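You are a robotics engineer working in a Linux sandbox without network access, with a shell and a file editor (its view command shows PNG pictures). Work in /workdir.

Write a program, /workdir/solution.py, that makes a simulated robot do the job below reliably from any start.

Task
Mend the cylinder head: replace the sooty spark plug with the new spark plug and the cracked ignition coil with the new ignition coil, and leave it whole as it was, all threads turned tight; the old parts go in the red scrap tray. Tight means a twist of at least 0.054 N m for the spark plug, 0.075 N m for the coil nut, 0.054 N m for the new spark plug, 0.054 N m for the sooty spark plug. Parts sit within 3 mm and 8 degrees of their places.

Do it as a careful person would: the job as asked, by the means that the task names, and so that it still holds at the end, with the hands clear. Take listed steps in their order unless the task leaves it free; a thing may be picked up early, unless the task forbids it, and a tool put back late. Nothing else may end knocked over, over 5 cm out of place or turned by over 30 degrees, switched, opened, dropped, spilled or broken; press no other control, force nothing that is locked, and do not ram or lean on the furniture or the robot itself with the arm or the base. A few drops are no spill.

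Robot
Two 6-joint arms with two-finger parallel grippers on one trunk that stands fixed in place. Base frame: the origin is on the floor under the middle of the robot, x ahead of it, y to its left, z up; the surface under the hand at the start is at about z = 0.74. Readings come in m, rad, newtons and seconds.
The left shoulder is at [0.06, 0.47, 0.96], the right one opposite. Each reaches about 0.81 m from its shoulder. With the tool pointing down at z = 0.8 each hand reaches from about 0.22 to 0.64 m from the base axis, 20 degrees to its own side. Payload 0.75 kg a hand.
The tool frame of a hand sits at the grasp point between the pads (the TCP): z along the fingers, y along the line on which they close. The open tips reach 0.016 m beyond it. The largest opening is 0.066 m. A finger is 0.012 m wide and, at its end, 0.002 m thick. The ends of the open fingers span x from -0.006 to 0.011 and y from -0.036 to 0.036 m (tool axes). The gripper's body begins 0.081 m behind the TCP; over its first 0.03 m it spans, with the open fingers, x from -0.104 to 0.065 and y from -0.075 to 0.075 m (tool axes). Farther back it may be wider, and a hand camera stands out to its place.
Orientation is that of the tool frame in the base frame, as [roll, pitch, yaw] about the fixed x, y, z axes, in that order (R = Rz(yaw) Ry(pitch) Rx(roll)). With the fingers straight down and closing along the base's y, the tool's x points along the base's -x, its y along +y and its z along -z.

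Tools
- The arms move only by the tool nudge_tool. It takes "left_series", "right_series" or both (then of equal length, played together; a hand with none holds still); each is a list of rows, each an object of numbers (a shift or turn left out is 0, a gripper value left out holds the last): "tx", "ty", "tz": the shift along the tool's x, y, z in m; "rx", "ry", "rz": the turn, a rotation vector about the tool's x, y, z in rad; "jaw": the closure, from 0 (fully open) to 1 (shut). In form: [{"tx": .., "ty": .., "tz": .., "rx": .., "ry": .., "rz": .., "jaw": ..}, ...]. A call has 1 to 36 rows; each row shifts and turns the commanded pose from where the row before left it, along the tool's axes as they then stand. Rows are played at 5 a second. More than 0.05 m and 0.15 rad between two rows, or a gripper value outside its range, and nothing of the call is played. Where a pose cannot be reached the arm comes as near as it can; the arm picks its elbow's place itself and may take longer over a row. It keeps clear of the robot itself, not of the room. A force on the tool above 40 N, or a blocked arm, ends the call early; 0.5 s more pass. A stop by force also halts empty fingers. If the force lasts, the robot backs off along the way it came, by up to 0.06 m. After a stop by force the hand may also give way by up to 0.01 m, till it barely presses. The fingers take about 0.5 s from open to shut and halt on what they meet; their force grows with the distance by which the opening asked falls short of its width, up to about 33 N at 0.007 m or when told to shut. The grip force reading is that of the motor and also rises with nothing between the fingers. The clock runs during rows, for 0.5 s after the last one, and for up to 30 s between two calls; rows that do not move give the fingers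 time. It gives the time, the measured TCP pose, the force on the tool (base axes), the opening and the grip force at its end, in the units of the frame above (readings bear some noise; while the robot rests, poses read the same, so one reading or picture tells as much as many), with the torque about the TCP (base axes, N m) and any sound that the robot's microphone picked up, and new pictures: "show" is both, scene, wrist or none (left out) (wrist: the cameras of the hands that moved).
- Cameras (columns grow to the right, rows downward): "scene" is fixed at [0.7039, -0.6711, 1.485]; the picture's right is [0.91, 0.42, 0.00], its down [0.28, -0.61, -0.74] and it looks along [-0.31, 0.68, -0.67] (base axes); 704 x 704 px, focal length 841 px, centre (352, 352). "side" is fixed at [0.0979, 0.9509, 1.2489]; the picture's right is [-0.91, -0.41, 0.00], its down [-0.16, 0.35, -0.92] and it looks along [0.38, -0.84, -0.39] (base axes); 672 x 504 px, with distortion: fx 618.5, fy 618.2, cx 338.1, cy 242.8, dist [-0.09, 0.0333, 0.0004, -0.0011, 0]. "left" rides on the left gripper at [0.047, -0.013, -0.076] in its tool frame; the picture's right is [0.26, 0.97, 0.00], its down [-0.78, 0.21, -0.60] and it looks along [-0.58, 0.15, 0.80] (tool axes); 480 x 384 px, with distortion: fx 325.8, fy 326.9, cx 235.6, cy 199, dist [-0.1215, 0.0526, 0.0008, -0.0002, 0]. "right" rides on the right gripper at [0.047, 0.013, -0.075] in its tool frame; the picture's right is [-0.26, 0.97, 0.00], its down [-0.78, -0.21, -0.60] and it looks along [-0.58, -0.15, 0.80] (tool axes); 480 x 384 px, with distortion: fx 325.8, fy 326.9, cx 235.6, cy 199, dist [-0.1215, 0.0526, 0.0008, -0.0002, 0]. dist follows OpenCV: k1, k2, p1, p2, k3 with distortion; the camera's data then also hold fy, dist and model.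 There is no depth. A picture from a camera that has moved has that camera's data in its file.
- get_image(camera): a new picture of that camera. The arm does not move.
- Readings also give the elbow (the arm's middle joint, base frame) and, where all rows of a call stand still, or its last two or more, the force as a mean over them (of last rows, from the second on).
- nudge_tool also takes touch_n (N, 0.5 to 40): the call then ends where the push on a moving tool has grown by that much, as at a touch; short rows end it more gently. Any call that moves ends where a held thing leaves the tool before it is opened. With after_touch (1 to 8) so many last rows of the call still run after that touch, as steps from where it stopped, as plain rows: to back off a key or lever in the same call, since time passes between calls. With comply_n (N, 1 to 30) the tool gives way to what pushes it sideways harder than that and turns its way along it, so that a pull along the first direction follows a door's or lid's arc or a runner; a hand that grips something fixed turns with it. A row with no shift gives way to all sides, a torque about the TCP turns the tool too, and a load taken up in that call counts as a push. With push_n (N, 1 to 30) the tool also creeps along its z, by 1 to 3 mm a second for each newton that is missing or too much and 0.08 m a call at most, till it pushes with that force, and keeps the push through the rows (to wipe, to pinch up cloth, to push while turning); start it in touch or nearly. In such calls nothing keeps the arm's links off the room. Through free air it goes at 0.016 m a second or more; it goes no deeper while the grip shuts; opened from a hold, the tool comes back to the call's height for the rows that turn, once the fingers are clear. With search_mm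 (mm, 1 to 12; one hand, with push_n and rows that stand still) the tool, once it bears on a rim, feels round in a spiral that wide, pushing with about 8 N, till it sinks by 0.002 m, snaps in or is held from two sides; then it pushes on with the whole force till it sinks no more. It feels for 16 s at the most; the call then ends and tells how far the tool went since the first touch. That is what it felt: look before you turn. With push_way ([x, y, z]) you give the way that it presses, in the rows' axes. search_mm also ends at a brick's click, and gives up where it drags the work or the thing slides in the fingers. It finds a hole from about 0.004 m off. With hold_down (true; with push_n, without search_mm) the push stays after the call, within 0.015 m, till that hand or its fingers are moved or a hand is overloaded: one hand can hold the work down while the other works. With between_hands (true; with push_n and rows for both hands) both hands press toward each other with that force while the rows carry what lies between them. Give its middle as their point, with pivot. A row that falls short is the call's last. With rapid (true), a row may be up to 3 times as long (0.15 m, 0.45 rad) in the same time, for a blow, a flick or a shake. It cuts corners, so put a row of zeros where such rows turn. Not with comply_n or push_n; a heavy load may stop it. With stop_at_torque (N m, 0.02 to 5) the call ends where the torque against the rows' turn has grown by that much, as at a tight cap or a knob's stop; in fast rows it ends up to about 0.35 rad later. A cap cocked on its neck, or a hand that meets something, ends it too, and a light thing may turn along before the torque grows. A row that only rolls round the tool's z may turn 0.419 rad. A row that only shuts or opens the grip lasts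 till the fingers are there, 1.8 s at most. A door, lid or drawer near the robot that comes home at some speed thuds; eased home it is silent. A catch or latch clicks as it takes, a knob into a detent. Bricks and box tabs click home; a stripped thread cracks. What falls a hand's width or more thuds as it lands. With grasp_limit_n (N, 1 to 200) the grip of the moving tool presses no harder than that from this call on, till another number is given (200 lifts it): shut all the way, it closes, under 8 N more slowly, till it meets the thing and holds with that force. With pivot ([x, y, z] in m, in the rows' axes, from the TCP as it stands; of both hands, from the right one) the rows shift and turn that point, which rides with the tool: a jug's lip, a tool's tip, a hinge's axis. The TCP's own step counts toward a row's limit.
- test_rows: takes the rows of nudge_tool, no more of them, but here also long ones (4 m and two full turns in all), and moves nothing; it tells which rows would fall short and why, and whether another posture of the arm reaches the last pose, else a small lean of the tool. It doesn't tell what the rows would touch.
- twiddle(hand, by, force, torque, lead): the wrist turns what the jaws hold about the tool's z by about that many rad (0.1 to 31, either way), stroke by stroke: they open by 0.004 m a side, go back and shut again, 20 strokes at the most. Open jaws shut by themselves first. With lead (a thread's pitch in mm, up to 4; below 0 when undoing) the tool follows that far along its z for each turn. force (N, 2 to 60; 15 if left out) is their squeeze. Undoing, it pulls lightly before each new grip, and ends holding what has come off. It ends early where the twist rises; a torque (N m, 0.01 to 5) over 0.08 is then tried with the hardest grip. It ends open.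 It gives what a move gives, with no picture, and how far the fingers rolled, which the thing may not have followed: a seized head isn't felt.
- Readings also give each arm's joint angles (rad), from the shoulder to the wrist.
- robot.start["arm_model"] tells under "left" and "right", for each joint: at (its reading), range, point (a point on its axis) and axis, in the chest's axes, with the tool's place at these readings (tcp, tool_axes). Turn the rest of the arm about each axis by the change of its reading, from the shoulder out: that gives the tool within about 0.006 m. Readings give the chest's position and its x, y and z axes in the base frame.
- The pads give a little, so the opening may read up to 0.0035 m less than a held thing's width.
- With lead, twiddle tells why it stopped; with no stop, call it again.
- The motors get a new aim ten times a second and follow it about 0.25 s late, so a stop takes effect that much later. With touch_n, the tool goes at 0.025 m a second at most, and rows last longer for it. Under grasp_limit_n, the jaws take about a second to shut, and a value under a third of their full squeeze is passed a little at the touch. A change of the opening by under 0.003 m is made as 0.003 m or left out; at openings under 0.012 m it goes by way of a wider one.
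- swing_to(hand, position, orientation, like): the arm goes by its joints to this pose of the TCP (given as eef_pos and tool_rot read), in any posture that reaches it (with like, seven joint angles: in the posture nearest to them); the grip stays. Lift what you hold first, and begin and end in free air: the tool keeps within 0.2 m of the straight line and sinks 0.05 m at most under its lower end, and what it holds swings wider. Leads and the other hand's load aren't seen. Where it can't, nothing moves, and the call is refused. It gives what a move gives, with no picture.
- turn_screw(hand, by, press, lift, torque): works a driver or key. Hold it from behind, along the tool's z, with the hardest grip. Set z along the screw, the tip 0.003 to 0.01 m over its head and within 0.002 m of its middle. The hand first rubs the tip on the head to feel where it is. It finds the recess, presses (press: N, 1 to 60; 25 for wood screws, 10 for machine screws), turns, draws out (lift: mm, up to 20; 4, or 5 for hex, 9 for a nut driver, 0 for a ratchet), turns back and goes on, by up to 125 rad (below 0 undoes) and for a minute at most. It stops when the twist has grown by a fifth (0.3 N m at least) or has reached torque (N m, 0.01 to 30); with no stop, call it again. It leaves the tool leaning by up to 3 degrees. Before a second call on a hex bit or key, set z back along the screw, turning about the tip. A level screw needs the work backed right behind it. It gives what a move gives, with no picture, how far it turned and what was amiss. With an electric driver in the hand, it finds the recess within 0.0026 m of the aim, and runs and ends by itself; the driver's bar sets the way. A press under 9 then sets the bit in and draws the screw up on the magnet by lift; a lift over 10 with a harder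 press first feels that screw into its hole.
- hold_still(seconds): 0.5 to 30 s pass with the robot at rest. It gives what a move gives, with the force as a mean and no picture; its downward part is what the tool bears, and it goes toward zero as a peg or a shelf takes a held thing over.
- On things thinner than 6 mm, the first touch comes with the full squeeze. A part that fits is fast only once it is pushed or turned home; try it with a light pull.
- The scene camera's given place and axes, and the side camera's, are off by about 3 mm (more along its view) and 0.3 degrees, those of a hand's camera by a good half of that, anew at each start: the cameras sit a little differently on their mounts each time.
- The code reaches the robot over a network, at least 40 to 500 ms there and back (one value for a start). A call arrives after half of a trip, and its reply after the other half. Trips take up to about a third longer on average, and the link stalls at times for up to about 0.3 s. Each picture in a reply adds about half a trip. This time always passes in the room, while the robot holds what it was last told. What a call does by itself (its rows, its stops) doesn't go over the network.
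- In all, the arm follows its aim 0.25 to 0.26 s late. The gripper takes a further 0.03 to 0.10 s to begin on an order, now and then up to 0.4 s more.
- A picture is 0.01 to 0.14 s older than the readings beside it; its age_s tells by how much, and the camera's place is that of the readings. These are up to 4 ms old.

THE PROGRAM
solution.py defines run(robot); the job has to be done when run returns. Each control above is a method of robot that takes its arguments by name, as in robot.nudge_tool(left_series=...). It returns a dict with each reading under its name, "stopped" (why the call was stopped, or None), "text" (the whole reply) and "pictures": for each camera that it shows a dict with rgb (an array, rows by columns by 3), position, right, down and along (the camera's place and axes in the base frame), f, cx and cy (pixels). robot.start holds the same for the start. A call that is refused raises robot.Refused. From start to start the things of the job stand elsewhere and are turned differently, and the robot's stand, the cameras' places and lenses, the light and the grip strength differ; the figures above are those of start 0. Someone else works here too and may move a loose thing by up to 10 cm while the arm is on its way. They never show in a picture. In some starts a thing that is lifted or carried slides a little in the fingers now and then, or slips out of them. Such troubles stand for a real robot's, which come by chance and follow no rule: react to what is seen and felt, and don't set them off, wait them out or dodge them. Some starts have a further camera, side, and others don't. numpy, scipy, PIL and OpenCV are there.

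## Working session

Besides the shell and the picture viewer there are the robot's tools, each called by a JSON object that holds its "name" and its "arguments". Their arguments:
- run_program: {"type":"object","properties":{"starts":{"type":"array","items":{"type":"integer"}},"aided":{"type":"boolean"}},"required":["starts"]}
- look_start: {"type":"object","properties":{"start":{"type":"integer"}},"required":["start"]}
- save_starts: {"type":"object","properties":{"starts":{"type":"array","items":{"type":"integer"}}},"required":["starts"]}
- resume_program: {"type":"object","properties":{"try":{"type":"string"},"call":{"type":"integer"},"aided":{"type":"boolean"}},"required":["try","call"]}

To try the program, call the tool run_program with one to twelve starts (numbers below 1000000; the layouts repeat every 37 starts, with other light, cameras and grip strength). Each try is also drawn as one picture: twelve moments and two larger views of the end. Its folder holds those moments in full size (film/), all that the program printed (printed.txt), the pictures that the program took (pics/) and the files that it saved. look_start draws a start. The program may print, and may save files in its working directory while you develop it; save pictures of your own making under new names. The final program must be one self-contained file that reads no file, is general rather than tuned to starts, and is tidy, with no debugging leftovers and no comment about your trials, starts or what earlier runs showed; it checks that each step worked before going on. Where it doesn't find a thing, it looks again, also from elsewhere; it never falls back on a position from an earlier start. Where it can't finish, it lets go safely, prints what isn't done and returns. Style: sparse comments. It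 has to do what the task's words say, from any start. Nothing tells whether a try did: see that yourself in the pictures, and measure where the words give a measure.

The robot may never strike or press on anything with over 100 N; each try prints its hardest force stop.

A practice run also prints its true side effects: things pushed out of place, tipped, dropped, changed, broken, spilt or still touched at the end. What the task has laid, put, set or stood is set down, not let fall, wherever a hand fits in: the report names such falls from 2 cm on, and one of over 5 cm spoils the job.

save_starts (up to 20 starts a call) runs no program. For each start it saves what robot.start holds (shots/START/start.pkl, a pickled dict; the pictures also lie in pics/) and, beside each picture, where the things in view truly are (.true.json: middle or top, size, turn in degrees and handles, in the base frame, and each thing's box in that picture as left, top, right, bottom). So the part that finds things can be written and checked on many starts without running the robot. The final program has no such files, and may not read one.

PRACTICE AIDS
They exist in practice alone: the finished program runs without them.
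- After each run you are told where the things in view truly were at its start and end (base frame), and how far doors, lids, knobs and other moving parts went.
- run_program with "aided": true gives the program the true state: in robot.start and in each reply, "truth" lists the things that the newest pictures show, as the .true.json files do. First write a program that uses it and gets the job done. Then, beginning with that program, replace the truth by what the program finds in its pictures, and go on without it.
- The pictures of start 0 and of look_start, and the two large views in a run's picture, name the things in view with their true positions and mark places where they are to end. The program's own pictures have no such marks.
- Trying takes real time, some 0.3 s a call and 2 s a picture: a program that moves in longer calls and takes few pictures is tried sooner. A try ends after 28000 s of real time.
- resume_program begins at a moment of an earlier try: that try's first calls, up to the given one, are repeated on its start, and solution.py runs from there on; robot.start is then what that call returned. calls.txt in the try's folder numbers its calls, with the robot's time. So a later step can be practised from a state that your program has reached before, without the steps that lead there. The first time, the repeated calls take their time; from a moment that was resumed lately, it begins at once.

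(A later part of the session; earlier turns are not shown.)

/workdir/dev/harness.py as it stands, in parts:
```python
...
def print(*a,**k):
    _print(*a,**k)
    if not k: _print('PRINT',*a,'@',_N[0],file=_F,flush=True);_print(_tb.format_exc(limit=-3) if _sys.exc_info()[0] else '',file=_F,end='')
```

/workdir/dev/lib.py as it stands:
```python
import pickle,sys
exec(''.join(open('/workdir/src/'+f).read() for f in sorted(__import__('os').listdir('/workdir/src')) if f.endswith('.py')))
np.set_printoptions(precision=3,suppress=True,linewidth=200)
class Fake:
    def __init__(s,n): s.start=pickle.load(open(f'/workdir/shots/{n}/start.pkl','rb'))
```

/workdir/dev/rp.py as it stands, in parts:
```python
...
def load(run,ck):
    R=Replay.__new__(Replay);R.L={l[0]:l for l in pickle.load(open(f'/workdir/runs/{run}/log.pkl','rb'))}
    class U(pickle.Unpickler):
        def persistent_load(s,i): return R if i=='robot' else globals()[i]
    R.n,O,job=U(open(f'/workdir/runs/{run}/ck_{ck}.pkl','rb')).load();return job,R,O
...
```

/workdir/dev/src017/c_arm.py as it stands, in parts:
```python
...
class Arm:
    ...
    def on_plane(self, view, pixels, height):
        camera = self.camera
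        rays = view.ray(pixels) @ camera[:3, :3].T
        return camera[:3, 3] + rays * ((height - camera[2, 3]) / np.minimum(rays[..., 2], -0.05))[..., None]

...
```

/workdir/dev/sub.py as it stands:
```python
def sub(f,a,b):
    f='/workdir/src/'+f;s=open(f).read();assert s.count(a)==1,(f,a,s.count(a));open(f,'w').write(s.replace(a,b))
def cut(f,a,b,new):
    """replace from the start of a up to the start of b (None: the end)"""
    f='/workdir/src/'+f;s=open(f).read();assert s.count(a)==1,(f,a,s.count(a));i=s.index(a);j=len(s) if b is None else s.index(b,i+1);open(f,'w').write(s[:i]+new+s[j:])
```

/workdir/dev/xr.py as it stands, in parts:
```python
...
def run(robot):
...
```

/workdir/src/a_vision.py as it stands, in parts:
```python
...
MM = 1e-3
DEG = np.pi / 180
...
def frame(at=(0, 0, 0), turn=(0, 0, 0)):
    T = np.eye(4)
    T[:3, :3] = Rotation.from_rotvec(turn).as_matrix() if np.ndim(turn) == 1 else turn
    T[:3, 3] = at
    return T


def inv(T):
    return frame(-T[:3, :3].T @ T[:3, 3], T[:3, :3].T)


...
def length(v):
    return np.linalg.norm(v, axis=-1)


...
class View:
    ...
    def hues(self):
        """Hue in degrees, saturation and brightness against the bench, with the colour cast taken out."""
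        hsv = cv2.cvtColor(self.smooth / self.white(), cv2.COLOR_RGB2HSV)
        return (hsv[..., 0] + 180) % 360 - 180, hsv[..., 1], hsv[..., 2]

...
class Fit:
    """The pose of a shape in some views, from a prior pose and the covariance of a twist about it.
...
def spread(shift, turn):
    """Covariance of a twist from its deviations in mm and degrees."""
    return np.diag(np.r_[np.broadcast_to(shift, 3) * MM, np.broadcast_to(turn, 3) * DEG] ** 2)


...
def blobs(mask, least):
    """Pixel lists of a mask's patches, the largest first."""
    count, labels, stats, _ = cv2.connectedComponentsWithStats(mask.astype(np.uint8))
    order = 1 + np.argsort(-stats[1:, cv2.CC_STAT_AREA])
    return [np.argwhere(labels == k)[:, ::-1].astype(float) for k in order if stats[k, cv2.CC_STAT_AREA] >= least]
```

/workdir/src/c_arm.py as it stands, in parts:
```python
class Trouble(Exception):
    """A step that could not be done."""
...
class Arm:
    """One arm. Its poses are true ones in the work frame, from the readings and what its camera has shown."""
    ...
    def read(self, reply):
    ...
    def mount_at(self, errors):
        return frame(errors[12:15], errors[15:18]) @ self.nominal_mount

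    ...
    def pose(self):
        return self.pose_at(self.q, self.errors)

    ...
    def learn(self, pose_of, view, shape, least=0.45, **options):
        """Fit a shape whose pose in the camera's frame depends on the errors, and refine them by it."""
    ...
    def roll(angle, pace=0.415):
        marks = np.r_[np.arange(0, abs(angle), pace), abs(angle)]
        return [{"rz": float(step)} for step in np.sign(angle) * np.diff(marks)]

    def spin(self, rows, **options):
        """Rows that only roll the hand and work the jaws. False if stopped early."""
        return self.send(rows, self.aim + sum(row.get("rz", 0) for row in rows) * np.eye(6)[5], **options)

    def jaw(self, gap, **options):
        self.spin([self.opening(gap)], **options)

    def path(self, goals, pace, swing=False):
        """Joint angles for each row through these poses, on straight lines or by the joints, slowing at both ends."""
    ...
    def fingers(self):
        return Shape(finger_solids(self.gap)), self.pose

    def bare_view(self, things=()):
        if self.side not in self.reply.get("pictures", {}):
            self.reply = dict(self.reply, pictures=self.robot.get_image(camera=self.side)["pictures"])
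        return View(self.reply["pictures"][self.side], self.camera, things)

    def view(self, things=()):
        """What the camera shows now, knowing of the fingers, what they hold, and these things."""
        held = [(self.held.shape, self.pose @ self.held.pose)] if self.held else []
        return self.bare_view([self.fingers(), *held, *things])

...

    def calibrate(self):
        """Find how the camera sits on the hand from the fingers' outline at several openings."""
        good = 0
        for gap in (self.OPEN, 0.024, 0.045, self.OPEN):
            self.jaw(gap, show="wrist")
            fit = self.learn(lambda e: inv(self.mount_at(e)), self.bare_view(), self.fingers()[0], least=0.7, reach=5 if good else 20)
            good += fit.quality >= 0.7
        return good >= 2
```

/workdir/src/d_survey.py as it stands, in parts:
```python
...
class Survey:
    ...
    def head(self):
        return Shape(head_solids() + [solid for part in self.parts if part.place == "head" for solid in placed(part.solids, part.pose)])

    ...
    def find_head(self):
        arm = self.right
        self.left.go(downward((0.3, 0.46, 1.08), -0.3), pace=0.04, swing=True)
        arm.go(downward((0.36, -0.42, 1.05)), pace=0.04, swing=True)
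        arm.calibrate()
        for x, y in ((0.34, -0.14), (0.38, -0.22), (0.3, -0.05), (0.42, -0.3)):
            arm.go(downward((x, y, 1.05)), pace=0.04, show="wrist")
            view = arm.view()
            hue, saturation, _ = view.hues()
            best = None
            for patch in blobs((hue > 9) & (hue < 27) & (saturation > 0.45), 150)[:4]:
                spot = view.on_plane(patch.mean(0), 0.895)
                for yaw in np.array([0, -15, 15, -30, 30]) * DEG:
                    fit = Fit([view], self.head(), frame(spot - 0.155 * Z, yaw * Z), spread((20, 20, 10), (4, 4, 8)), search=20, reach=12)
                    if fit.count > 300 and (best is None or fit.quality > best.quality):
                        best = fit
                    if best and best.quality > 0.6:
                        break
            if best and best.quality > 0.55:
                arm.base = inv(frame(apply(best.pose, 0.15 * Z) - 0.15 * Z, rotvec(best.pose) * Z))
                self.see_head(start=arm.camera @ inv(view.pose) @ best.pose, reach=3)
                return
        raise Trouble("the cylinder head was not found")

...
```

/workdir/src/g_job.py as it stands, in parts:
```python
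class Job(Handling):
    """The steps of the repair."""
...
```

```bash
cd /workdir; sed -n '/CHECKPOINT a/,/PRINT/p' runs/019_start404/trace.txt | grep -v "^    at\|^    fit" | cut -c1-170 | awk 'NR<22 || NR%1==0' | head -90
```

```text
CHECKPOINT a 21
STEP a None
#22 69s L stand_by  9r g65.9 F[ 0  0 -1] T-0.02
#23 73s R reach_for  13r g20.6 F[-3 -2 -1] T0.03
#24 75s R reach_for  4r g20.6 F[2 1 0] T-0.01
#25 76s R reach_for  4r g20.6 F[0 1 1] T-0.02
    trim 2 miss [-0.3  0.3  1.3] 0.4 band [-4.6 -4.5  8.7  1.2 -6.3 -6.3] [0.7 0.5 0.3 0.1 0.3 0.8]
#26 78s R reach_for  6r g20.6 F[-3 -2  3] T-0.03
#27 80s R reach_for  4r g20.6 F[-1 -1 11] T0.01
    trim 1 miss [ 0.7 -0.1  3.9] 0.7 band [-4.1 -1.   9.3 -0.  -8.5 -4.1] [0.7 0.5 0.3 0.1 0.3 0.8]
#28 81s R wind_back  3r g19.7 F[-6 -4 12] T0.21 z157.5 r0.49
#29 83s R wind_back  4r g20.2 F[-3 -2 10] T0.1
    trim 1 miss [-0.8  1.6  4.1] 1.4 band [-4.1 -1.   9.3 -0.  -8.5 -4.1] [0.7 0.5 0.3 0.1 0.3 0.8]
#30 91s R strokes  28r g14.7 F[-5 -2  9] T-0.04 z156.4 r-0.56 CN<-31,-22,147 y88 t0>
#31 92s R wind_back  4r g21.0 F[-1  0  0] T0.02 z156.7 r-0.56 stopped in row 1 (right hand): the force on the tool passed its limit at 40 N (the reading
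#32 94s R wind_back  4r g21.0 F[-3 -2  1] T-0.01
#33 96s R wind_back  4r g20.8 F[-1  0  3] T0.0
#34 97s R wind_back  4r g21.0 F[1 1 2] T0.01
#35 99s R wind_back  4r g21.0 F[2 2 4] T0.02
#36 100s R wind_back  4r g21.0 F[0 2 1] T-0.02
#37 102s R wind_back  4r g21.0 F[0 0 0] T0.06
    trim 6 miss [-2.4  0.7 -0.8] 21.3 band [-4.1  0.2  6.6  0.5 -1.1  0.6] [0.7 0.5 0.3 0.  0.2 0.9]
#38 104s R strokes  28r g18.1 F[-3 -2 -1] T0.02 z152.0 r-0.61 stopped in row 6 (right hand): the held thing left the tool; the commanded pose is now the
#39 106s R wind_back  4r g18.7 F[-14  -9   6] T0.18 z151.9 r0.49 CN<-31,-22,147 y70 t0>
#40 108s R wind_back  4r g18.1 F[-17 -12  11] T0.21
    trim 1 miss [-13.   -4.9  -5.3] 2.8 band [-4.1  0.2  6.6  0.5 -1.1  0.6] [0.7 0.5 0.3 0.  0.2 0.9]
#41 110s R strokes  28r g18.9 F[1 1 0] T-0.02 z152.8 r-0.50 stopped in row 5 (right hand): the force on the tool passed its limit at 40 N (the reading CN<-31,-22,147 y125
#42 112s R wind_back  4r g18.9 F[-1  0  0] T0.02 z152.8 r0.50
#43 114s R wind_back  4r g19.1 F[-3 -1  0] T0.02
#44 115s R wind_back  4r g19.1 F[1 2 1] T0.01 CN<-31,-22,147 y120 t0>
#45 117s R wind_back  4r g19.3 F[ 0  2 -1] T-0.01 CN<-31,-22,147 y125 t0>
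#46 118s R wind_back  4r g19.3 F[-1  1 -2] T0.02
#47 120s R wind_back  4r g19.1 F[-2  0  0] T0.02
#48 121s R wind_back  4r g18.9 F[-2 -2  0] T-0.01
    trim 6 miss [ 1.  -0.9  1.2] 1.3 band [-10.1   0.2  -1.8  -2.8  -8.6  -3. ] [0.9 0.5 0.4 0.3 0.3 1.2]
#49 130s R strokes  28r g13.7 F[-1  2  0] T-0.04 z161.0 r-0.56 CN<-31,-22,148 y-75 t0>
#50 132s R wind_back  4r g18.7 F[0 0 0] T-0.02 z160.9 r0.51 CN<-31,-22,147 y-90 t0>
#51 134s R wind_back  4r g18.9 F[0 0 1] T-0.02
#52 135s R wind_back  4r g18.9 F[1 2 1] T-0.04
    trim 2 miss [0.4 0.2 0.6] 1.1 band [-10.1   0.2  -1.8  -2.8  -3.8  -1.7] [0.9 0.5 0.4 0.3 0.4 1.2]
#53 139s R strokes  12r g12.0 F[0 3 0] T-0.01 z160.9 r-0.55 CN<-31,-22,148 y7 t0>
#54 141s R wind_back  4r g19.3 F[-2  1  0] T0.0 z161.0 r0.51 CN<-31,-22,148 y-27 t0>
#55 143s R wind_back  4r g19.1 F[-2  0 -2] T0.0
#56 144s R wind_back  4r g19.1 F[1 1 2] T-0.01
    trim 2 miss [0.1 0.6 0.9] 1.0 band [-11.2   0.2  -1.8  -4.3  -6.1  -1.5] [0.9 0.5 0.4 0.4 0.4 1.1]
#57 146s R strokes  4r g13.9 F[1 3 0] T-0.04 z161.7 r-0.56 CN<-31,-22,148 y39 t0>
#58 148s R lifts  5r g13.9 F[  4   4 -12] T0.06 CN<-31,-22,148 y40 t0>
#59 149s R lifts  1r g13.9 F[0 1 0] T-0.04
#60 150s R unscrew  1r g18.9 F[0 1 0] T-0.01
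#61 151s R wind_back  4r g18.9 F[0 0 0] T0.0 z161.5 r0.51 CN<-31,-22,148 y34 t0>
#62 153s R wind_back  4r g19.3 F[-1  3 -1] T-0.03
    trim 1 miss [-0.2  0.5  0.9] 0.8 band [-11.2   0.2  -1.8  -5.6  -5.5  -2. ] [0.9 0.5 0.4 0.4 0.4 1.1]
#63 155s R strokes  4r g13.7 F[0 3 0] T-0.02 z161.8 r-0.55 CN<-31,-22,148 y104 t0>
#64 157s R lifts  5r g13.7 F[  2   4 -13] T-0.03 CN<-31,-22,148 y105 t0>
#65 158s R lifts  1r g13.7 F[ 2  2 -3] T0.0
#66 159s R unscrew  1r g18.9 F[-1  0 -1] T0.02
#67 160s R wind_back  4r g18.7 F[-1  0 -1] T-0.02 z161.9 r0.51 CN<-31,-22,148 y93 t0>
#68 162s R wind_back  4r g19.1 F[0 2 0] T-0.01
    trim 1 miss [-0.5  0.5  0.9] 0.6 band [-11.2   0.2  -1.8  -7.8  -5.2  -2.5] [0.9 0.5 0.4 0.4 0.4 1.1]
#69 164s R strokes  4r g13.9 F[-1  3  1] T-0.05 z162.0 r-0.56 CN<-31,-22,148 y161 t0>
#70 166s R lifts  5r g13.9 F[  3   5 -14] T-0.03
#71 166s R lifts  1r g13.9 F[0 2 3] T-0.01
#72 168s R unscrew  1r g18.9 F[0 1 1] T-0.01
#73 169s R wind_back  4r g18.9 F[-2 -2  0] T-0.01 z162.3 r0.51 CN<-31,-22,148 y151 t0>
#74 171s R wind_back  4r g18.9 F[-1  1  0] T-0.02
#75 173s R wind_back  4r g19.1 F[1 2 1] T-0.05
#76 174s R wind_back  4r g19.1 F[2 2 1] T-0.01 CN<-31,-22,148 y152 t0>
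    trim 3 miss [0.5 0.6 1.3] 0.6 band [-11.6   0.2   1.5  -8.2  -2.1  -3.7] [0.9 0.5 0.4 0.4 0.4 1.2]
#77 176s R strokes  4r g13.9 F[1 5 1] T-0.01 z162.6 r-0.56 CN<-31,-22,149 y-138 t0>
#78 177s R lifts  5r g13.9 F[ 2  5 -7] T-0.02
#79 179s R lifts  6r g13.7 F[  5   5 -16] T-0.01 CN<-31,-22,149 y-136 t0>
#80 180s R lifts  1r g13.7 F[ 3  5 -1] T-0.04
#81 181s R unscrew  1r g18.9 F[0 0 0] T0.02 CN<-31,-22,149 y-135 t0>
#82 183s R wind_back  4r g18.9 F[-3 -1  0] T-0.05 z163.6 r0.51 CN<-31,-22,148 y-151 t0>
#83 185s R wind_back  4r g18.9 F[0 2 2] T0.04
#84 186s R wind_back  4r g18.9 F[1 3 3] T-0.02
#85 188s R wind_back  4r g19.1 F[-2  1 -2] T-0.03
#86 189s R wind_back  4r g19.1 F[-3  0 -2] T0.03
#87 191s R wind_back  4r g18.9 F[-2  1  1] T0.04
#88 192s R wind_back  4r g18.9 F[-1  0  1] T0.04
    trim 6 miss [-0.9  0.6 -0.7] 0.4 band [-16.4   0.2   2.7  -7.4  -8.4  -1.5] [0.9 0.5 0.4 0.4 0.4 1.3]
#89 194s R strokes  4r g13.9 F[-4  0  0] T-0.04 z161.1 r-0.55 CN<-31,-22,149 y-87 t0>
#90 196s R lifts  5r g13.9 F[  1   3 -13] T0.04
#91 197s R lifts  1r g13.9 F[-2  2  3] T0.01
#92 198s R unscrew  1r g19.1 F[-4 -1  0] T0.04
#93 199s R wind_back  4r g18.9 F[-2  1  0] T0.03 z160.6 r0.51 CN<-31,-22,148 y-160 t0>
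#94 202s R wind_back  4r g19.3 F[-2  2 -2] T0.01 CN<-31,-22,148 y-161 t0>
    trim 1 miss [ 0.3  0.4 -1. ] 0.1 band [-16.4   0.2   2.7  -8.   -8.2  -2.1] [0.9 0.5 0.4 0.4 0.4 1.3]
#95 203s R strokes  4r g12.2 F[-2  5  2] T0.0 z160.9 r-0.56 CN<-31,-22,149 y-114 t0>
#96 205s R lifts  5r g12.2 F[  2   5 -11] T0.01
```

```bash
cd /workdir; sed -n '1,/^#30 /p' runs/019_start404/trace.txt | grep -v "^    at" | cut -c1-110 | awk '/^#/{printf "\n%s %s %s |",$1,$3,$4;next}{$1=$1;printf " %s",$0}' | cut -c1-220; cat dev/m.py; ls runs/019_start404/ov | head -40 | tr '\n' ' '
```

```text
 CH<22,82,74 y-90 t0> NSP<-16,-136,41 y-125 t0> NIC<-59,-187,38 y-125 t0> CN<-31,-22,146 y-90 t0> CIC<-5,-3,131
#1 L find_head |
#2 R find_head |
#3 R find_head | fit8 n275 q0.83 d [-1.2 0.6 -4.4 0.3 0.2 1.3]
#4 R find_head | fit8 n289 q0.22 d [-0.3 -0.2 -0.3 -0.1 0.1 -0. ]
#5 R find_head | fit8 n273 q0.86 d [ 0. -0.8 0. -0.1 0.1 -0. ]
#6 R find_head | fit8 n266 q0.81 d [-0. 0.5 -0.1 0. 0. -0. ]
#7 R find_head | fit68 n918 q0.53 d [21.7 -2.3 -2.8 -1.7 -2.4 4.7] fit68 n796 q0.19 d [20.9 8.7 -3.2 1.5 -2.5 3.6] fit68 n970 q0.19 d [17.1 4.6 3.3 3.2 -2.9 0.6] fit68 n845 q0.14 d [-9.6 6.7 -3.5 1.5 1.1 2.7] fit68 n1051
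#8 R find_head | fit68 n742 q0.24 d [18.2 12.8 -2.4 2.1 -2.6 2.7] fit68 n842 q0.15 d [-17.8 9.5 -7.6 0.9 2.1 2. ] fit68 n699 q0.15 d [ 9.9 23.2 6.5 2.7 -3.4 1. ] fit68 n731 q0.13 d [-17.2 18.3 -4. 3.3 2.3 0.4] fit68 n849
#9 R find_head | fit68 n1051 q0.38 d [23.5 -8.3 0.9 -1.6 -2.4 2.2] fit68 n1105 q0.17 d [16.2 0.6 6.2 -0.3 -1.4 0.6] fit68 n1075 q0.23 d [16.3 -0.1 6. 0.7 -3.2 -1.3] fit68 n1099 q0.17 d [ 7.1 15.4 2.3 0.9 0.3 0.9] fit68 n
#10 R find_head | fit68 n408 q0.70 d [ 18.1 11.7 -13.6 -2.5 -1.9 5.8] fit68 n415 q0.71 d [ 4.5 -6.8 0.2 -2.6 -1.7 -0. ]
#11 R tie | fit68 n951 q0.74 d [13.1 -3.9 -0.2 -0.3 -0. -0.1]
#12 R tie | fit68 n1543 q0.69 d [ 0.8 4.1 -0.7 -0.3 0.3 0.1]
#13 R tie | fit68 n1251 q0.71 d [ 0.4 -0.8 -0. 0.1 0.2 0. ]
#14 R find_block | footprint [ -42.3 -159.5 0. ] -35 1.19 fit17 n191 q0.88 d [ 4.5 0.2 2.1 0.1 -0.2 -0.4] fit17 n167 q0.51 d [-4.5 -0.3 1.8 -0.6 -0.4 -0.1]
#15 L ready_left | fit8 n283 q0.98 d [ 0.6 -0. -0.1 0.3 0.3 0.2]
#16 L ready_left | fit8 n317 q0.96 d [ 0.1 -0.1 -0. -0. -0.1 -0. ]
#17 L ready_left | fit8 n306 q0.94 d [-0. -0. 0.1 -0. -0.1 -0.1]
#18 L ready_left | fit8 n236 q0.98 d [-0.1 0. -0. 0. 0. 0. ]
#19 L tie | fit68 n1087 q0.67 d [-0. 2.7 6. -0.4 1.8 -0.3]
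#20 L tie | fit68 n635 q0.71 d [-1.8 1.4 -0.8 0.2 -0. -0.1]
#21 L find_tray | footprint [-42.3 362. 0. ] 0 1.20 CHECKPOINT a 21 STEP a None
#22 L stand_by |
#23 R reach_for | fit68 n923 q0.67 d [ 1. -0.4 0.5 0.1 0.1 0.1]
#24 R reach_for |
#25 R reach_for | trim 2 miss [-0.3 0.3 1.3] 0.4 band [-4.6 -4.5 8.7 1.2 -6.3 -6.3] [0.7 0.5 0.3 0.1 0.3 0.8]
#26 R reach_for |
#27 R reach_for | trim 1 miss [ 0.7 -0.1 3.9] 0.7 band [-4.1 -1. 9.3 -0. -8.5 -4.1] [0.7 0.5 0.3 0.1 0.3 0.8]
#28 R wind_back | fit68 n917 q0.60 d [-0.7 -2. -0.3 -0. -0. -0.3]
#29 R wind_back | trim 1 miss [-0.8 1.6 4.1] 1.4 band [-4.1 -1. 9.3 -0. -8.5 -4.1] [0.7 0.5 0.3 0.1 0.3 0.8]
#30 R strokes |
import sys,cv2,numpy as np,glob
# m.py ncol width run:call[:x0,y0,x1,y1] ...   (overlay if there is one, else raw picture)
import pickle
nc,w=int(sys.argv[1]),int(sys.argv[2]);ims=[];run=None;LG={}
for a in sys.argv[3:]:
    p=a.split(':')
    if p[0]: run=glob.glob(f'/workdir/runs/{p[0]}')[0]
    raw=p[1].endswith('r');n=int(p[1].rstrip('r'));im=None if raw else cv2.imread(f'{run}/ov/{n:03d}.jpg')
    if im is None:
        if run not in LG: LG[run]={l[0]:l for l in pickle.load(open(run+'/log.pkl','rb'))}
        im=list(LG[run][n][3]['pictures'].values())[-1]['rgb'][...,::-1];im=(255*(cv2.resize(im,None,fx=2,fy=2,interpolation=cv2.INTER_CUBIC)/255.)**.7).astype(np.uint8)
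    if len(p)>2: x0,y0,x1,y1=[2*int(v) for v in p[2].split(',')];im=im[y0:y1,x0:x1]
    im=cv2.resize(im,(w,int(w*.8)),interpolation=cv2.INTER_AREA);cv2.putText(im,run[-2:]+':'+str(n),(3,14),0,.5,(0,255,255),1);ims.append(im)
while len(ims)%nc: ims.append(0*ims[0])
cv2.imwrite('/workdir/dev/m.png',np.vstack([np.hstack(ims[i:i+nc]) for i in range(0,len(ims),nc)]))
003.jpg 004.jpg 005.jpg 006.jpg 007.jpg 009.jpg 010.jpg 011.jpg 012.jpg 013.jpg 014.jpg 015.jpg 016.jpg 017.jpg 018.jpg 019.jpg 020.jpg 023.jpg 028.jpg 031.jpg 039.jpg 042.jpg 050.jpg 054.jpg 061.jpg 067.jpg 073.jpg 082.jpg 093.jpg 099.jpg 105.jpg 111.jpg 117.jpg 123.jpg 130.jpg 136.jpg 145.jpg 154.jpg 161.jpg 169.jpg 
```

```bash
cd /workdir; python3 dev/m.py 3 520 019_start404:3:0,130,300,370 :4:60,130,360,370 :23:90,110,330,302 :28:90,130,330,322 :61:90,130,330,322 :7
```

```text
(no output)
```

View /workdir/dev/m.png

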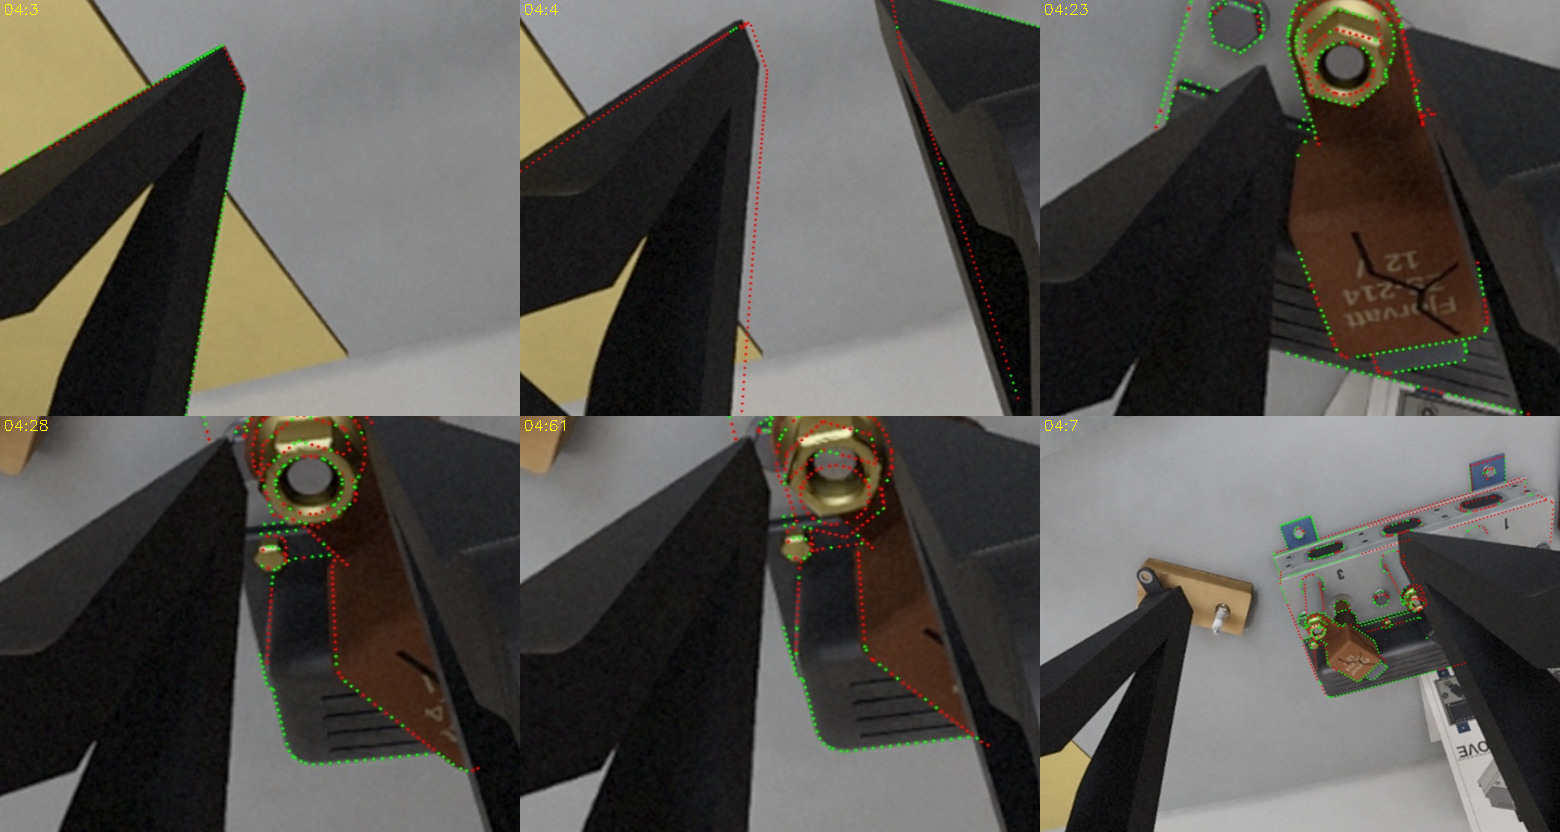

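```bash
cd /workdir; cat > dev/c3.py <<'EOF'
"""finger calibration on all logged starts"""
exec(open('/workdir/dev/rp.py').read())
from multiprocessing import Pool
def data(d):
    L=pickle.load(open(d+'/log.pkl','rb'));run=os.path.basename(d);n=run.split('start')[1]
    p=d+'/start.pkl';p=p if os.path.exists(p) else f'/workdir/shots/{n}/start.pkl'
    if not os.path.exists(p): return []
    st=pickle.load(open(p,'rb'));out=[]
    for side in('right','left'):
        R=[l[3] for l in L if list(l[2].get(side+'_series',[{}])[0])==['jaw'] and len(l[2][side+'_series'])==1 and l[2].get('show')=='wrist'][:4]
        if len(R)==4: out.append((run+side[0],side,{k:v for k,v in st.items() if k!='pictures'}|{'pictures':{side:{k:v for k,v in st['pictures'][side].items() if k!='rgb'}}},R))
    return out
if not os.path.exists('/workdir/dev/c3.pkl'):
    pickle.dump([x for d in sorted(glob.glob('/workdir/runs/01[4589]_*')) for x in data(d)],open('/workdir/dev/c3.pkl','wb'))
D=pickle.load(open('/workdir/dev/c3.pkl','rb'))
def one(x):
    name,side,st,R=x
    class F: start=st
    a=Arm(F,side);looks=[]
    for r in R[1:]: a.read(r);looks.append((a.bare_view(),a.fingers()[0]))
    e,c=a.errors,a.cov;res=[]
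    for k in range(3):
        a.errors,a.cov=e,c
        q=[a.learn(lambda e:inv(a.mount_at(e)),v,s,least=.7,reach=20 if a.errors is e else 5).quality for v,s in looks[k:]+looks[:k]]
        res.append((np.mean(q),min(q),a.errors[12:15]/MM))
    b=max(res,key=lambda r:r[0])
    return name,b[0],b[1],b[2],[(round(r[0],2),round(length(r[2]-b[2]),1)) for r in res]
with Pool(2) as P: O=P.map(one,D)
print(len(O),'best mean',np.percentile([o[1] for o in O],[0,5,25,50]),'sd',np.std([o[3] for o in O],0),'mean',np.mean([o[3] for o in O],0))
for o in O:
    if o[2]<.88 or max(r[1] for r in o[4])>.5: print(o[0],f'{o[1]:.2f} {o[2]:.2f}',o[3].round(1),*[f'{float(a)}/{float(b)}' for a,b in o[4]])
EOF
export OMP_NUM_THREADS=1 OPENBLAS_NUM_THREADS=1; time python3 dev/c3.py
```

```text
54 best mean [0.773 0.932 0.955 0.964] sd [1.416 1.156 1.926] mean [-0.287  0.341  0.188]
015_start105r 0.97 0.94 [ 2.3  2.8 -2. ] 0.65/4.8 0.97/0.0 0.64/7.5
018_start303l 0.94 0.90 [-1.8  1.7  3.7] 0.67/2.7 0.94/0.0 0.94/0.0
019_start401r 0.95 0.95 [-0.6  3.3  2.1] 0.95/0.0 0.79/7.2 0.65/7.8
019_start404r 0.77 0.62 [1.2 1.  3.9] 0.66/1.2 0.77/0.0 0.63/1.0
real	0m36.605s
user	0m34.426s
sys	0m16.800s
```

```bash
cd /workdir; python3 - <<'EOF'
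s=open('/workdir/dev/c3.py').read()
a=s.index('    for k in range(3):');b=s.index('        res.append')
s=s[:a]+'''    for k,opt in eval(os.environ['V']):
        a.errors,a.cov=e,c;o=dict(opt);sh=o.pop('sh',(0,0,0))
        q=[a.learn(lambda e:inv(a.mount_at(e)),v,s,least=.7,**(dict(o,start=v.pose@inv(a.nominal_mount)@frame(np.array(sh)*MM)) if a.errors is e else dict(reach=5))).quality for v,s in looks[k:]+looks[:k]]
'''+s[b:]
open('/workdir/dev/c3.py','w').write(s)
EOF
export OMP_NUM_THREADS=1 OPENBLAS_NUM_THREADS=1; V="[(k,dict(search=s,reach=r)) for k in (0,1,2) for s,r in ((24,8),(24,14))]" python3 dev/c3.py;  V="[(0,dict(reach=14,sh=s)) for s in np.vstack([3*np.eye(3),-3*np.eye(3)])]" python3 dev/c3.py
```

```text
54 best mean [0.924 0.944 0.958 0.966] sd [1.49  1.194 1.889] mean [-0.247  0.372  0.069]
015_start105r 0.97 0.95 [ 2.3  2.8 -2. ] 0.67/4.5 0.97/0.0 0.97/0.0 0.97/0.0 0.97/0.0 0.97/0.0
018_start302l 0.95 0.94 [ 3.1  0.5 -4.8] 0.95/0.0 0.95/0.0 0.95/0.0 0.95/0.0 0.64/8.7 0.95/0.0
018_start303l 0.94 0.90 [-1.8  1.7  3.7] 0.7/1.6 0.71/1.6 0.94/0.0 0.94/0.0 0.72/1.6 0.94/0.0
019_start404r 0.97 0.95 [ 3.4  2.7 -2.5] 0.65/5.6 0.94/0.1 0.97/0.0 0.96/0.0 0.97/0.0 0.97/0.0
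54 best mean [0.914 0.922 0.949 0.959] sd [1.461 1.193 1.881] mean [-0.217  0.372  0.057]
014_start10r 0.94 0.89 [-2.  -0.1 -0.1] 0.94/0.0 0.57/7.0 0.94/0.0 0.51/2.0 0.91/0.1 0.94/0.0
014_start10l 0.96 0.94 [-0.2 -1.9 -1.2] 0.95/0.0 0.96/0.0 0.95/0.0 0.95/0.0 0.7/5.5 0.95/0.0
014_start18l 0.97 0.96 [-0.3  1.4  1.1] 0.97/0.1 0.57/3.0 0.94/0.2 0.96/0.1 0.96/0.0 0.97/0.0
014_start2r 0.97 0.95 [ 0.9  0.4 -1.6] 0.97/0.0 0.65/7.0 0.97/0.0 0.97/0.0 0.97/0.0 0.97/0.0
014_start2l 0.97 0.94 [ 0.7  1.1 -2.7] 0.97/0.0 0.5/3.0 0.96/0.1 0.96/0.1 0.67/7.7 0.97/0.0
014_start23l 0.92 0.84 [-3.1  1.9  2.9] 0.89/0.1 0.5/4.6 0.84/0.0 0.29/4.6 0.92/0.0 0.92/0.0
014_start26r 0.96 0.94 [-0.   1.4 -2.5] 0.96/0.0 0.72/7.8 0.96/0.0 0.67/0.1 0.96/0.0 0.96/0.0
014_start26l 0.93 0.88 [-0.7 -0.4 -1.3] 0.93/0.0 0.93/0.0 0.93/0.0 0.93/0.0 0.73/7.5 0.93/0.0
014_start35r 0.92 0.91 [-0.2  1.3  1.6] 0.92/0.0 0.66/7.6 0.92/0.0 0.92/0.0 0.92/0.0 0.92/0.0
015_start105r 0.96 0.95 [ 2.3  2.8 -2. ] 0.66/5.3 0.64/7.6 0.65/5.0 0.66/5.0 0.96/0.0 0.66/5.2
015_start105l 0.96 0.94 [ 1.1 -0.8 -2.3] 0.96/0.1 0.95/0.1 0.96/0.0 0.96/0.0 0.72/7.8 0.96/0.0
018_start300l 0.96 0.94 [ 0.1 -0.1  0.1] 0.96/0.0 0.92/0.2 0.95/0.0 0.96/0.0 0.73/7.9 0.96/0.0
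018_start301l 0.96 0.94 [-0.2 -0.7 -0.2] 0.96/0.1 0.94/0.1 0.95/0.0 0.96/0.0 0.67/7.0 0.96/0.0
018_start302r 0.96 0.95 [-1.4 -0.8 -1.5] 0.95/0.1 0.96/0.0 0.95/0.1 0.5/2.2 0.71/1.9 0.95/0.1
018_start302l 0.95 0.94 [ 3.1  0.5 -4.8] 0.48/5.7 0.59/17.4 0.95/0.0 0.95/0.0 0.62/6.8 0.95/0.0
018_start303r 0.97 0.96 [ 2.6 -1.9 -0.6] 0.43/3.2 0.97/0.0 0.97/0.1 0.96/0.1 0.53/16.1 0.96/0.1
018_start303l 0.94 0.88 [-1.7  1.7  3.7] 0.7/1.6 0.61/4.9 0.84/0.0 0.84/0.0 0.94/0.0 0.93/0.0
018_start304r 0.97 0.96 [0.2 1.5 2.1] 0.96/0.0 0.63/8.5 0.97/0.0 0.97/0.0 0.96/0.1 0.97/0.0
018_start304l 0.91 0.89 [-0.  -0.1 -1.7] 0.9/0.1 0.91/0.0 0.91/0.1 0.9/0.1 0.56/8.4 0.9/0.2
018_start305r 0.97 0.95 [-0.5  1.  -1.1] 0.96/0.1 0.66/6.6 0.97/0.0 0.52/1.6 0.96/0.0 0.97/0.1
018_start305l 0.96 0.95 [-0.2 -1.2 -1. ] 0.93/0.2 0.96/0.1 0.96/0.0 0.96/0.0 0.67/6.4 0.96/0.1
018_start306r 0.96 0.95 [1.6 0.7 0.8] 0.86/0.0 0.7/7.9 0.96/0.0 0.96/0.0 0.96/0.0 0.96/0.0
018_start307r 0.94 0.89 [-1.5 -1.9  0.2] 0.94/0.1 0.94/0.0 0.94/0.1 0.42/2.5 0.77/0.0 0.94/0.1
018_start308r 0.95 0.91 [-0.5  0.4 -1.4] 0.94/0.0 0.71/8.0 0.95/0.0 0.5/1.6 0.95/0.1 0.95/0.0
018_start308l 0.96 0.95 [0.9 1.4 1.1] 0.71/0.0 0.41/2.0 0.95/0.0 0.96/0.0 0.95/0.0 0.96/0.0
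018_start309r 0.93 0.90 [-1.4  0.6  0.6] 0.93/0.0 0.65/7.8 0.93/0.0 0.51/1.7 0.93/0.0 0.93/0.0
018_start310r 0.95 0.91 [-1.6  1.3  1.2] 0.95/0.0 0.7/7.1 0.94/0.0 0.95/0.0 0.95/0.0 0.94/0.0
018_start310l 0.97 0.96 [0.3 1.2 1.4] 0.96/0.0 0.54/3.4 0.96/0.0 0.96/0.0 0.97/0.0 0.97/0.0
018_start311l 0.95 0.92 [-1.5 -0.7  0.8] 0.94/0.1 0.95/0.0 0.94/0.0 0.94/0.0 0.7/6.0 0.94/0.1
019_start400r 0.96 0.95 [ 1.2  0.4 -1.4] 0.96/0.0 0.68/8.0 0.95/0.0 0.96/0.0 0.95/0.0 0.96/0.0
019_start400l 0.95 0.89 [-1.   0.3 -2.8] 0.94/0.0 0.85/0.6 0.95/0.0 0.49/3.0 0.94/0.0 0.94/0.0
019_start401r 0.95 0.94 [-0.6  3.3  2.1] 0.67/6.9 0.4/4.0 0.95/0.0 0.42/4.0 0.95/0.0 0.67/6.6
019_start401l 0.96 0.93 [-0.9  1.9  1.4] 0.95/0.0 0.57/2.5 0.88/0.2 0.93/0.1 0.96/0.0 0.96/0.0
019_start402r 0.95 0.93 [ 1.2 -1.5  3. ] 0.47/3.5 0.95/0.0 0.94/0.0 0.95/0.0 0.55/0.4 0.95/0.0
019_start403r 0.96 0.95 [ 0.  -0.9 -2.7] 0.96/0.0 0.82/8.7 0.96/0.0 0.96/0.0 0.63/7.0 0.96/0.0
019_start403l 0.95 0.92 [-1.4 -0.3 -1.1] 0.95/0.0 0.94/0.1 0.95/0.0 0.49/1.8 0.75/7.6 0.95/0.0
019_start404r 0.96 0.95 [ 3.4  2.7 -2.5] 0.36/5.0 0.54/7.9 0.64/5.5 0.66/6.0 0.96/0.0 0.64/5.5
019_start405r 0.92 0.90 [0.  2.7 0.6] 0.64/6.2 0.43/2.7 0.91/0.1 0.67/7.2 0.91/0.1 0.92/0.0
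019_start407r 0.92 0.86 [-4.6 -0.3  0.7] 0.92/0.0 0.28/4.7 0.91/0.0 0.42/4.7 0.33/4.7 0.49/4.7
019_start407l 0.96 0.93 [ 1.8 -0.5 -1.4] 0.95/0.0 0.96/0.1 0.96/0.0 0.96/0.0 0.65/7.1 0.95/0.0
```

```bash
cd /workdir; cat > /tmp/ed.py <<'EOF'
exec(open('/workdir/dev/sub.py').read())
cut('c_arm.py','    def calibrate(',None,'''    def calibrate(self):
        """Find how the camera sits on the hand from the fingers' outline at three openings, beginning with each in turn."""
        errors, cov = self.errors, self.cov
        for _ in range(3):
            looks, results = [], []
            for gap in (0.024, 0.045, self.OPEN):
                self.jaw(gap, show="wrist")
                looks.append((self.bare_view(), self.fingers()[0]))
            for first, reach in itertools.product(range(3), (8, 14)):
                self.errors, self.cov = errors, cov
                fits = [self.learn(lambda e: inv(self.mount_at(e)), *look, least=0.7, **{"search": 24, "reach": reach} if self.errors is errors else {})
                        for look in looks[first:] + looks[:first]]
                results.append((np.mean([fit.quality for fit in fits]), self.errors, self.cov))
            quality, self.errors, self.cov = max(results, key=lambda result: result[0])
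            if quality > 0.82:
                return
            self.spin(self.roll(0.9 if self.q[5] < 1 else -1.8))
        raise Trouble("the %s camera does not show the fingers clearly" % self.side)
''')
EOF
python3 /tmp/ed.py; for d in runs/01[4589]_*; do echo -n "${d#runs/}:$(grep -c 'R find_head' $d/trace.txt)/$(grep -c 'R tie\|R survey_head' $d/trace.txt)/$(grep -c 'R find_block' $d/trace.txt)/$(sed -n '1,/CHECKPOINT/p' $d/trace.txt | grep -c 'L find_tray') " | sed 's/_start/./'; done
cat > dev/c4.py <<'EOF'
"""first sight of the head on all logged starts"""
exec(open('/workdir/dev/rp.py').read())
from multiprocessing import Pool
import re
def one(d):
    L={l[0]:l for l in pickle.load(open(d+'/log.pkl','rb'))};n=d.split('start')[1]
    p=d+'/start.pkl';p=p if os.path.exists(p) else f'/workdir/shots/{n}/start.pkl'
    if not os.path.exists(p): return ''
    class F: start=pickle.load(open(p,'rb'))
    j=Job(F);arm=j.right;out=d[-3:]
    for k in [int(k) for k in re.findall(r'#(\d+) \S+ R find_head',open(d+'/trace.txt').read())][5:]:
        arm.read(L[k][3]);view=arm.view();hue,saturation,_=view.hues();fits=[];head=j.head()
        for patch in blobs((hue > 9) & (hue < 27) & (saturation > 0.45), 150)[:4]:
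            spot = view.on_plane(patch.mean(0), 0.895)
            for yaw in np.array([0, -15, 15]) * DEG:
                prior=frame(spot - 0.155 * Z, yaw * Z);cov=spread((20, 20, 10), (4, 4, 8))
                fit = Fit([view], head, prior,cov, search=20, reach=12)
                f2=Fit([view],head,prior,cov,start=fit.pose,reach=8)
                f3=Fit([view], head, prior,cov, search=40, reach=8);f3=Fit([view],head,prior,cov,start=f3.pose,reach=8)
                if fit.count>300: fits.append((fit.quality,f2.quality,f3.quality))
        out+=' '+'/'.join(f'{100*q:.0f}' for q in np.max(fits,0)) if fits else ' -'
    return out
with Pool(2) as P: print(*P.map(one,sorted(glob.glob('/workdir/runs/01[89]_*')),1),sep=' | ')
EOF
export OMP_NUM_THREADS=1 OPENBLAS_NUM_THREADS=1; echo; time python3 dev/c4.py
```

```text
014.10:6/3/1/1 014.18:6/3/1/1 014.2:6/3/1/1 014.23:6/3/1/1 014.26:6/3/1/1 014.35:6/3/1/1 015.100:6/3/1/1 015.101:6/3/1/1 015.102:6/3/1/1 015.103:6/3/1/1 015.104:6/3/1/1 015.105:7/3/1/0 015.106:6/3/1/1 015.107:6/3/1/1 015.108:6/3/1/1 015.109:6/3/1/1 015.110:6/3/1/1 015.111:6/3/1/1 018.300:6/3/1/1 018.301:6/3/1/1 018.302:6/3/1/1 018.303:6/3/1/1 018.304:6/3/3/1 018.305:6/3/1/1 018.306:6/3/1/2 018.307:6/3/1/1 018.308:6/3/1/1 018.309:6/3/1/1 018.310:6/3/1/1 018.311:6/3/1/1 019.400:6/3/1/1 019.401:6/3/1/1 019.402:6/3/1/1 019.403:6/3/1/1 019.404:9/3/1/1 019.405:6/3/1/1 019.406:6/3/1/1 019.407:6/3/1/1 
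300 80/79/78 | 301 77/78/77 | 302 74/75/74 | 303 76/76/77 | 304 70/70/69 | 305 79/80/79 | 306 75/76/76 | 307 79/77/78 | 308 71/71/72 | 309 75/74/75 | 310 84/84/83 | 311 74/74/73 | 400 74/75/75 | 401 75/75/75 | 402 77/76/77 | 403 81/81/81 | 404 66/69/70 29/34/28 46/70/71 70/70/74 | 405 76/75/76 | 406 76/76/76 | 407 80/80/79
real	0m39.873s
user	1m11.854s
sys	0m3.909s
```

```bash
cd /workdir; cat > /tmp/ed.py <<'EOF'
exec(open('/workdir/dev/sub.py').read())
sub('d_survey.py','''                    fit = Fit([view], self.head(), frame(spot - 0.155 * Z, yaw * Z), spread((20, 20, 10), (4, 4, 8)), search=20, reach=12)
''','''                    guess = [view], self.head(), frame(spot - 0.155 * Z, yaw * Z), spread((20, 20, 10), (4, 4, 8))
                    fit = Fit(*guess, start=Fit(*guess, search=40, reach=8).pose, reach=8)
''')
EOF
python3 /tmp/ed.py; cat > dev/tr.sh <<'EOF'
#!/bin/sh
# tr.sh RUN FROM TO : condensed trace between two call numbers
awk -v a=$2 -v b=$3 '/^#/{n=substr($1,2)+0} n>=a&&n<=b' /workdir/runs/$1/trace.txt | grep -v "^    at\|^  File\|^Traceback\|^    [a-z_.]*(\|^    raise\|^    return\|^    if \|^ *[~^]" | sed 's/ band .*//; s/  */ /g; s/ T-\?[0-9.]*//; s/\(fit[0-9]* n[0-9]* q[0-9.]*\) d .*/\1/; s/the commanded pose.*the//; s/ [0-9]*r g/ g/' | awk '/^#/{printf "\n%s",$0;next}{printf " |%s",$0}' | cut -c1-${4:-230}; echo
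EOF
for d in 400 406; do grep -n "PRINT" runs/019_start$d/trace.txt | head -4 | cut -c1-100; done; sh dev/tr.sh 019_start400 72 112
```

```text
182:PRINT Mishap: the cracked ignition coil slipped out of the fingers @ 78
263:PRINT Mishap: the scrap tray was not found @ 101
308:PRINT Mishap: the scrap tray was not found @ 114
353:PRINT Mishap: the scrap tray was not found @ 127
130:PRINT Mishap: the coil nut slipped out of the fingers @ 65
255:PRINT Mishap: the cracked ignition coil slipped out of the fingers @ 101
337:PRINT Mishap: the scrap tray was not found @ 124
382:PRINT Mishap: the scrap tray was not found @ 137

#72 213s R reach_for g45.9 F[2 0 0] | trim 3 miss [ 0.9 -0.1 1.9] 0.4
#73 215s R reach_for g45.9 F[0 0 0]
#74 217s R reach_for g45.9 F[ 2 2 -1] | trim 1 miss [-0.1 -0.7 -0.9] 0.6
#75 218s R pull_coil g29.4 F[1 1 0]
#76 221s R pull_coil g29.4 F[ 2 3 -2] heard: pop CIC<-5,-3,151 y-90 t0>
#77 223s R pull_coil g29.4 F[ 0 0 -2] CIC<-5,-4,179 y-90 t0> |DROPPING cracked ignition coil [-121.6 -1.6 265.6]
#78 226s R hand_over g0.0 F[3 4 1] heard: thud CIC<-208,159,16 y-101 t90> |PRINT Mishap: the cracked ignition coil slipped out of the fingers @ 78 |<run_path>.Trouble: the cracked ignition coil slipped out of the fingers
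#79 227s L recover g65.7 F[0 0 0]
#80 229s L recover g65.7 F[-1 0 -1]
#81 231s R recover g15.8 F[1 1 0]
#82 233s R recover g15.8 F[ 0 -1 -1]
#83 235s L stand_by g65.7 F[2 0 1]
#84 237s R look_from g65.7 F[1 1 1] | fit60 n1064 q0.64 | fit17 n74 q0.85 | footprint [ 23.3 -235. 0. ] 65 0.62 | fit17 n42 q0.68 | fit17 n51 q0.56 | fit_from1 cracked i [[-209. 155.6 14.8] t90 q0.80 n109]
#85 253s R look_from g65.7 F[2 2 0] | fit60 n38 q0.95 | footprint [-293.7 327.3 0. ] 0 0.49 | fit17 n253 q0.15 | fit17 n219 q0.18
#86 262s R stand_by g65.7 F[-1 0 0]
#87 268s L look_from g65.7 F[ 0 -1 1] | fit_from2 cracked i [[-207.7 155.3 14.5] t85 q0.59 n216] [[-206.1 154.6 17.6] t80 q0.54 n218] | accept cracked ignition coil bench [-207.7 155.3 14.8] t87 h-103 | plan left cracked ignition 
#88 286s L pick g65.7 F[-1 2 0] | fit_from1 cracked i [[-208.6 155.5 14.8] t87 q0.70 n97] | accept cracked ignition coil bench [-208.6 155.5 14.8] t87 h-102
#89 288s L reach_for g60.7 F[ 0 -1 -1] | fit_from1 cracked i [[-208.6 155.3 14.8] t87 q0.71 n94] | accept cracked ignition coil bench [-208.6 155.3 14.8] t87 h-102 | trim 0 miss [ 0.9 -0.7 2.9] 0.8
#90 291s L reach_for g60.7 F[-1 2 1] | trim 0 miss [0.3 0.7 1. ] 0.2
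#91 293s L pick g49.2 F[0 1 1] CIC<-208,160,16 y-101 t90>
#92 296s L pick g49.2 F[ 2 -2 -2] CIC<-208,162,55 y-101 t90>
#93 299s L find_tray g49.2 F[ 2 -1 -1] CIC<-107,421,209 y-129 t82> | footprint [-44. 360.8 0. ] 0 0.16
#94 303s L find_tray g49.2 F[ 2 0 -1] CIC<-186,378,286 y-80 t83> | footprint [ 79.7 224. 0. ] 75 0.16
#95 309s L find_tray g49.2 F[-2 0 -2] CIC<-86,509,286 y-160 t83> | footprint [215.4 324.5 0. ] 40 0.12
#96 314s L find_tray g49.2 F[ 1 -2 -1] CIC<-174,254,288 y-79 t82> | footprint [-47.3 418.1 0. ] -70 0.23
#97 320s L find_tray g49.2 F[ 0 0 -2] CIC<-59,511,245 y-166 t81> | footprint [-129.1 315.6 0. ] -75 0.20
#98 324s L find_tray g49.2 F[ 1 -1 0] CIC<-155,429,286 y-127 t81> | footprint [-101.3 125.3 0. ] 25 0.13
#99 328s L find_tray g49.2 F[ 0 1 -2] CIC<-185,379,286 y-77 t81> | footprint [ 80.3 227.3 0. ] 75 0.16
#100 334s L find_tray g49.2 F[-1 0 -1] CIC<-85,507,285 y-157 t81> | footprint [216.5 327.8 0. ] 40 0.13
#101 339s L find_tray g49.2 F[-1 1 -1] CIC<-177,257,286 y-77 t81> | footprint [-40.3 418.2 0. ] -75 0.22 |PRINT Mishap: the scrap tray was not found @ 101 |<run_path>.Trouble: the scrap tray was not found
#102 343s L recover g49.2 F[ 0 1 -3] CIC<-176,257,326 y-76 t81>
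#103 344s R recover g65.7 F[0 0 0]
#104 346s R recover g65.7 F[ 0 0 -1]
#105 348s R stand_by g65.7 F[2 0 1] CIC<-176,256,326 y-76 t81>
#106 351s L find_tray g49.2 F[ 1 -1 -1] CIC<-105,421,206 y-127 t81> | footprint [-45.5 363.1 0. ] 0 0.17
#107 355s L find_tray g49.2 F[ 0 0 -1] CIC<-183,379,286 y-76 t81> | footprint [ 81.9 230.4 0. ] 75 0.16
#108 361s L find_tray g49.2 F[ 0 0 -3] CIC<-85,509,285 y-157 t81> | footprint [-44.8 360.5 0. ] 0 0.13
#109 366s L find_tray g49.2 F[-1 0 -2] CIC<-176,257,286 y-76 t81> | footprint [-42.2 418. 0. ] -75 0.21
#110 372s L find_tray g49.2 F[-1 0 0] CIC<-52,511,245 y-166 t81> | footprint [-44.1 359.9 0. ] 0 0.23
#111 375s L find_tray g49.2 F[-1 1 -2] CIC<-56,454,246 y-168 t81> | footprint [-48.3 464.6 0. ] 5 0.28
#112 379s L find_tray g49.2 F[ 0 0 -2] CIC<-17,541,245 y163 t81> | footprint [-18.5 297.3 0. ] -90 0.42
```

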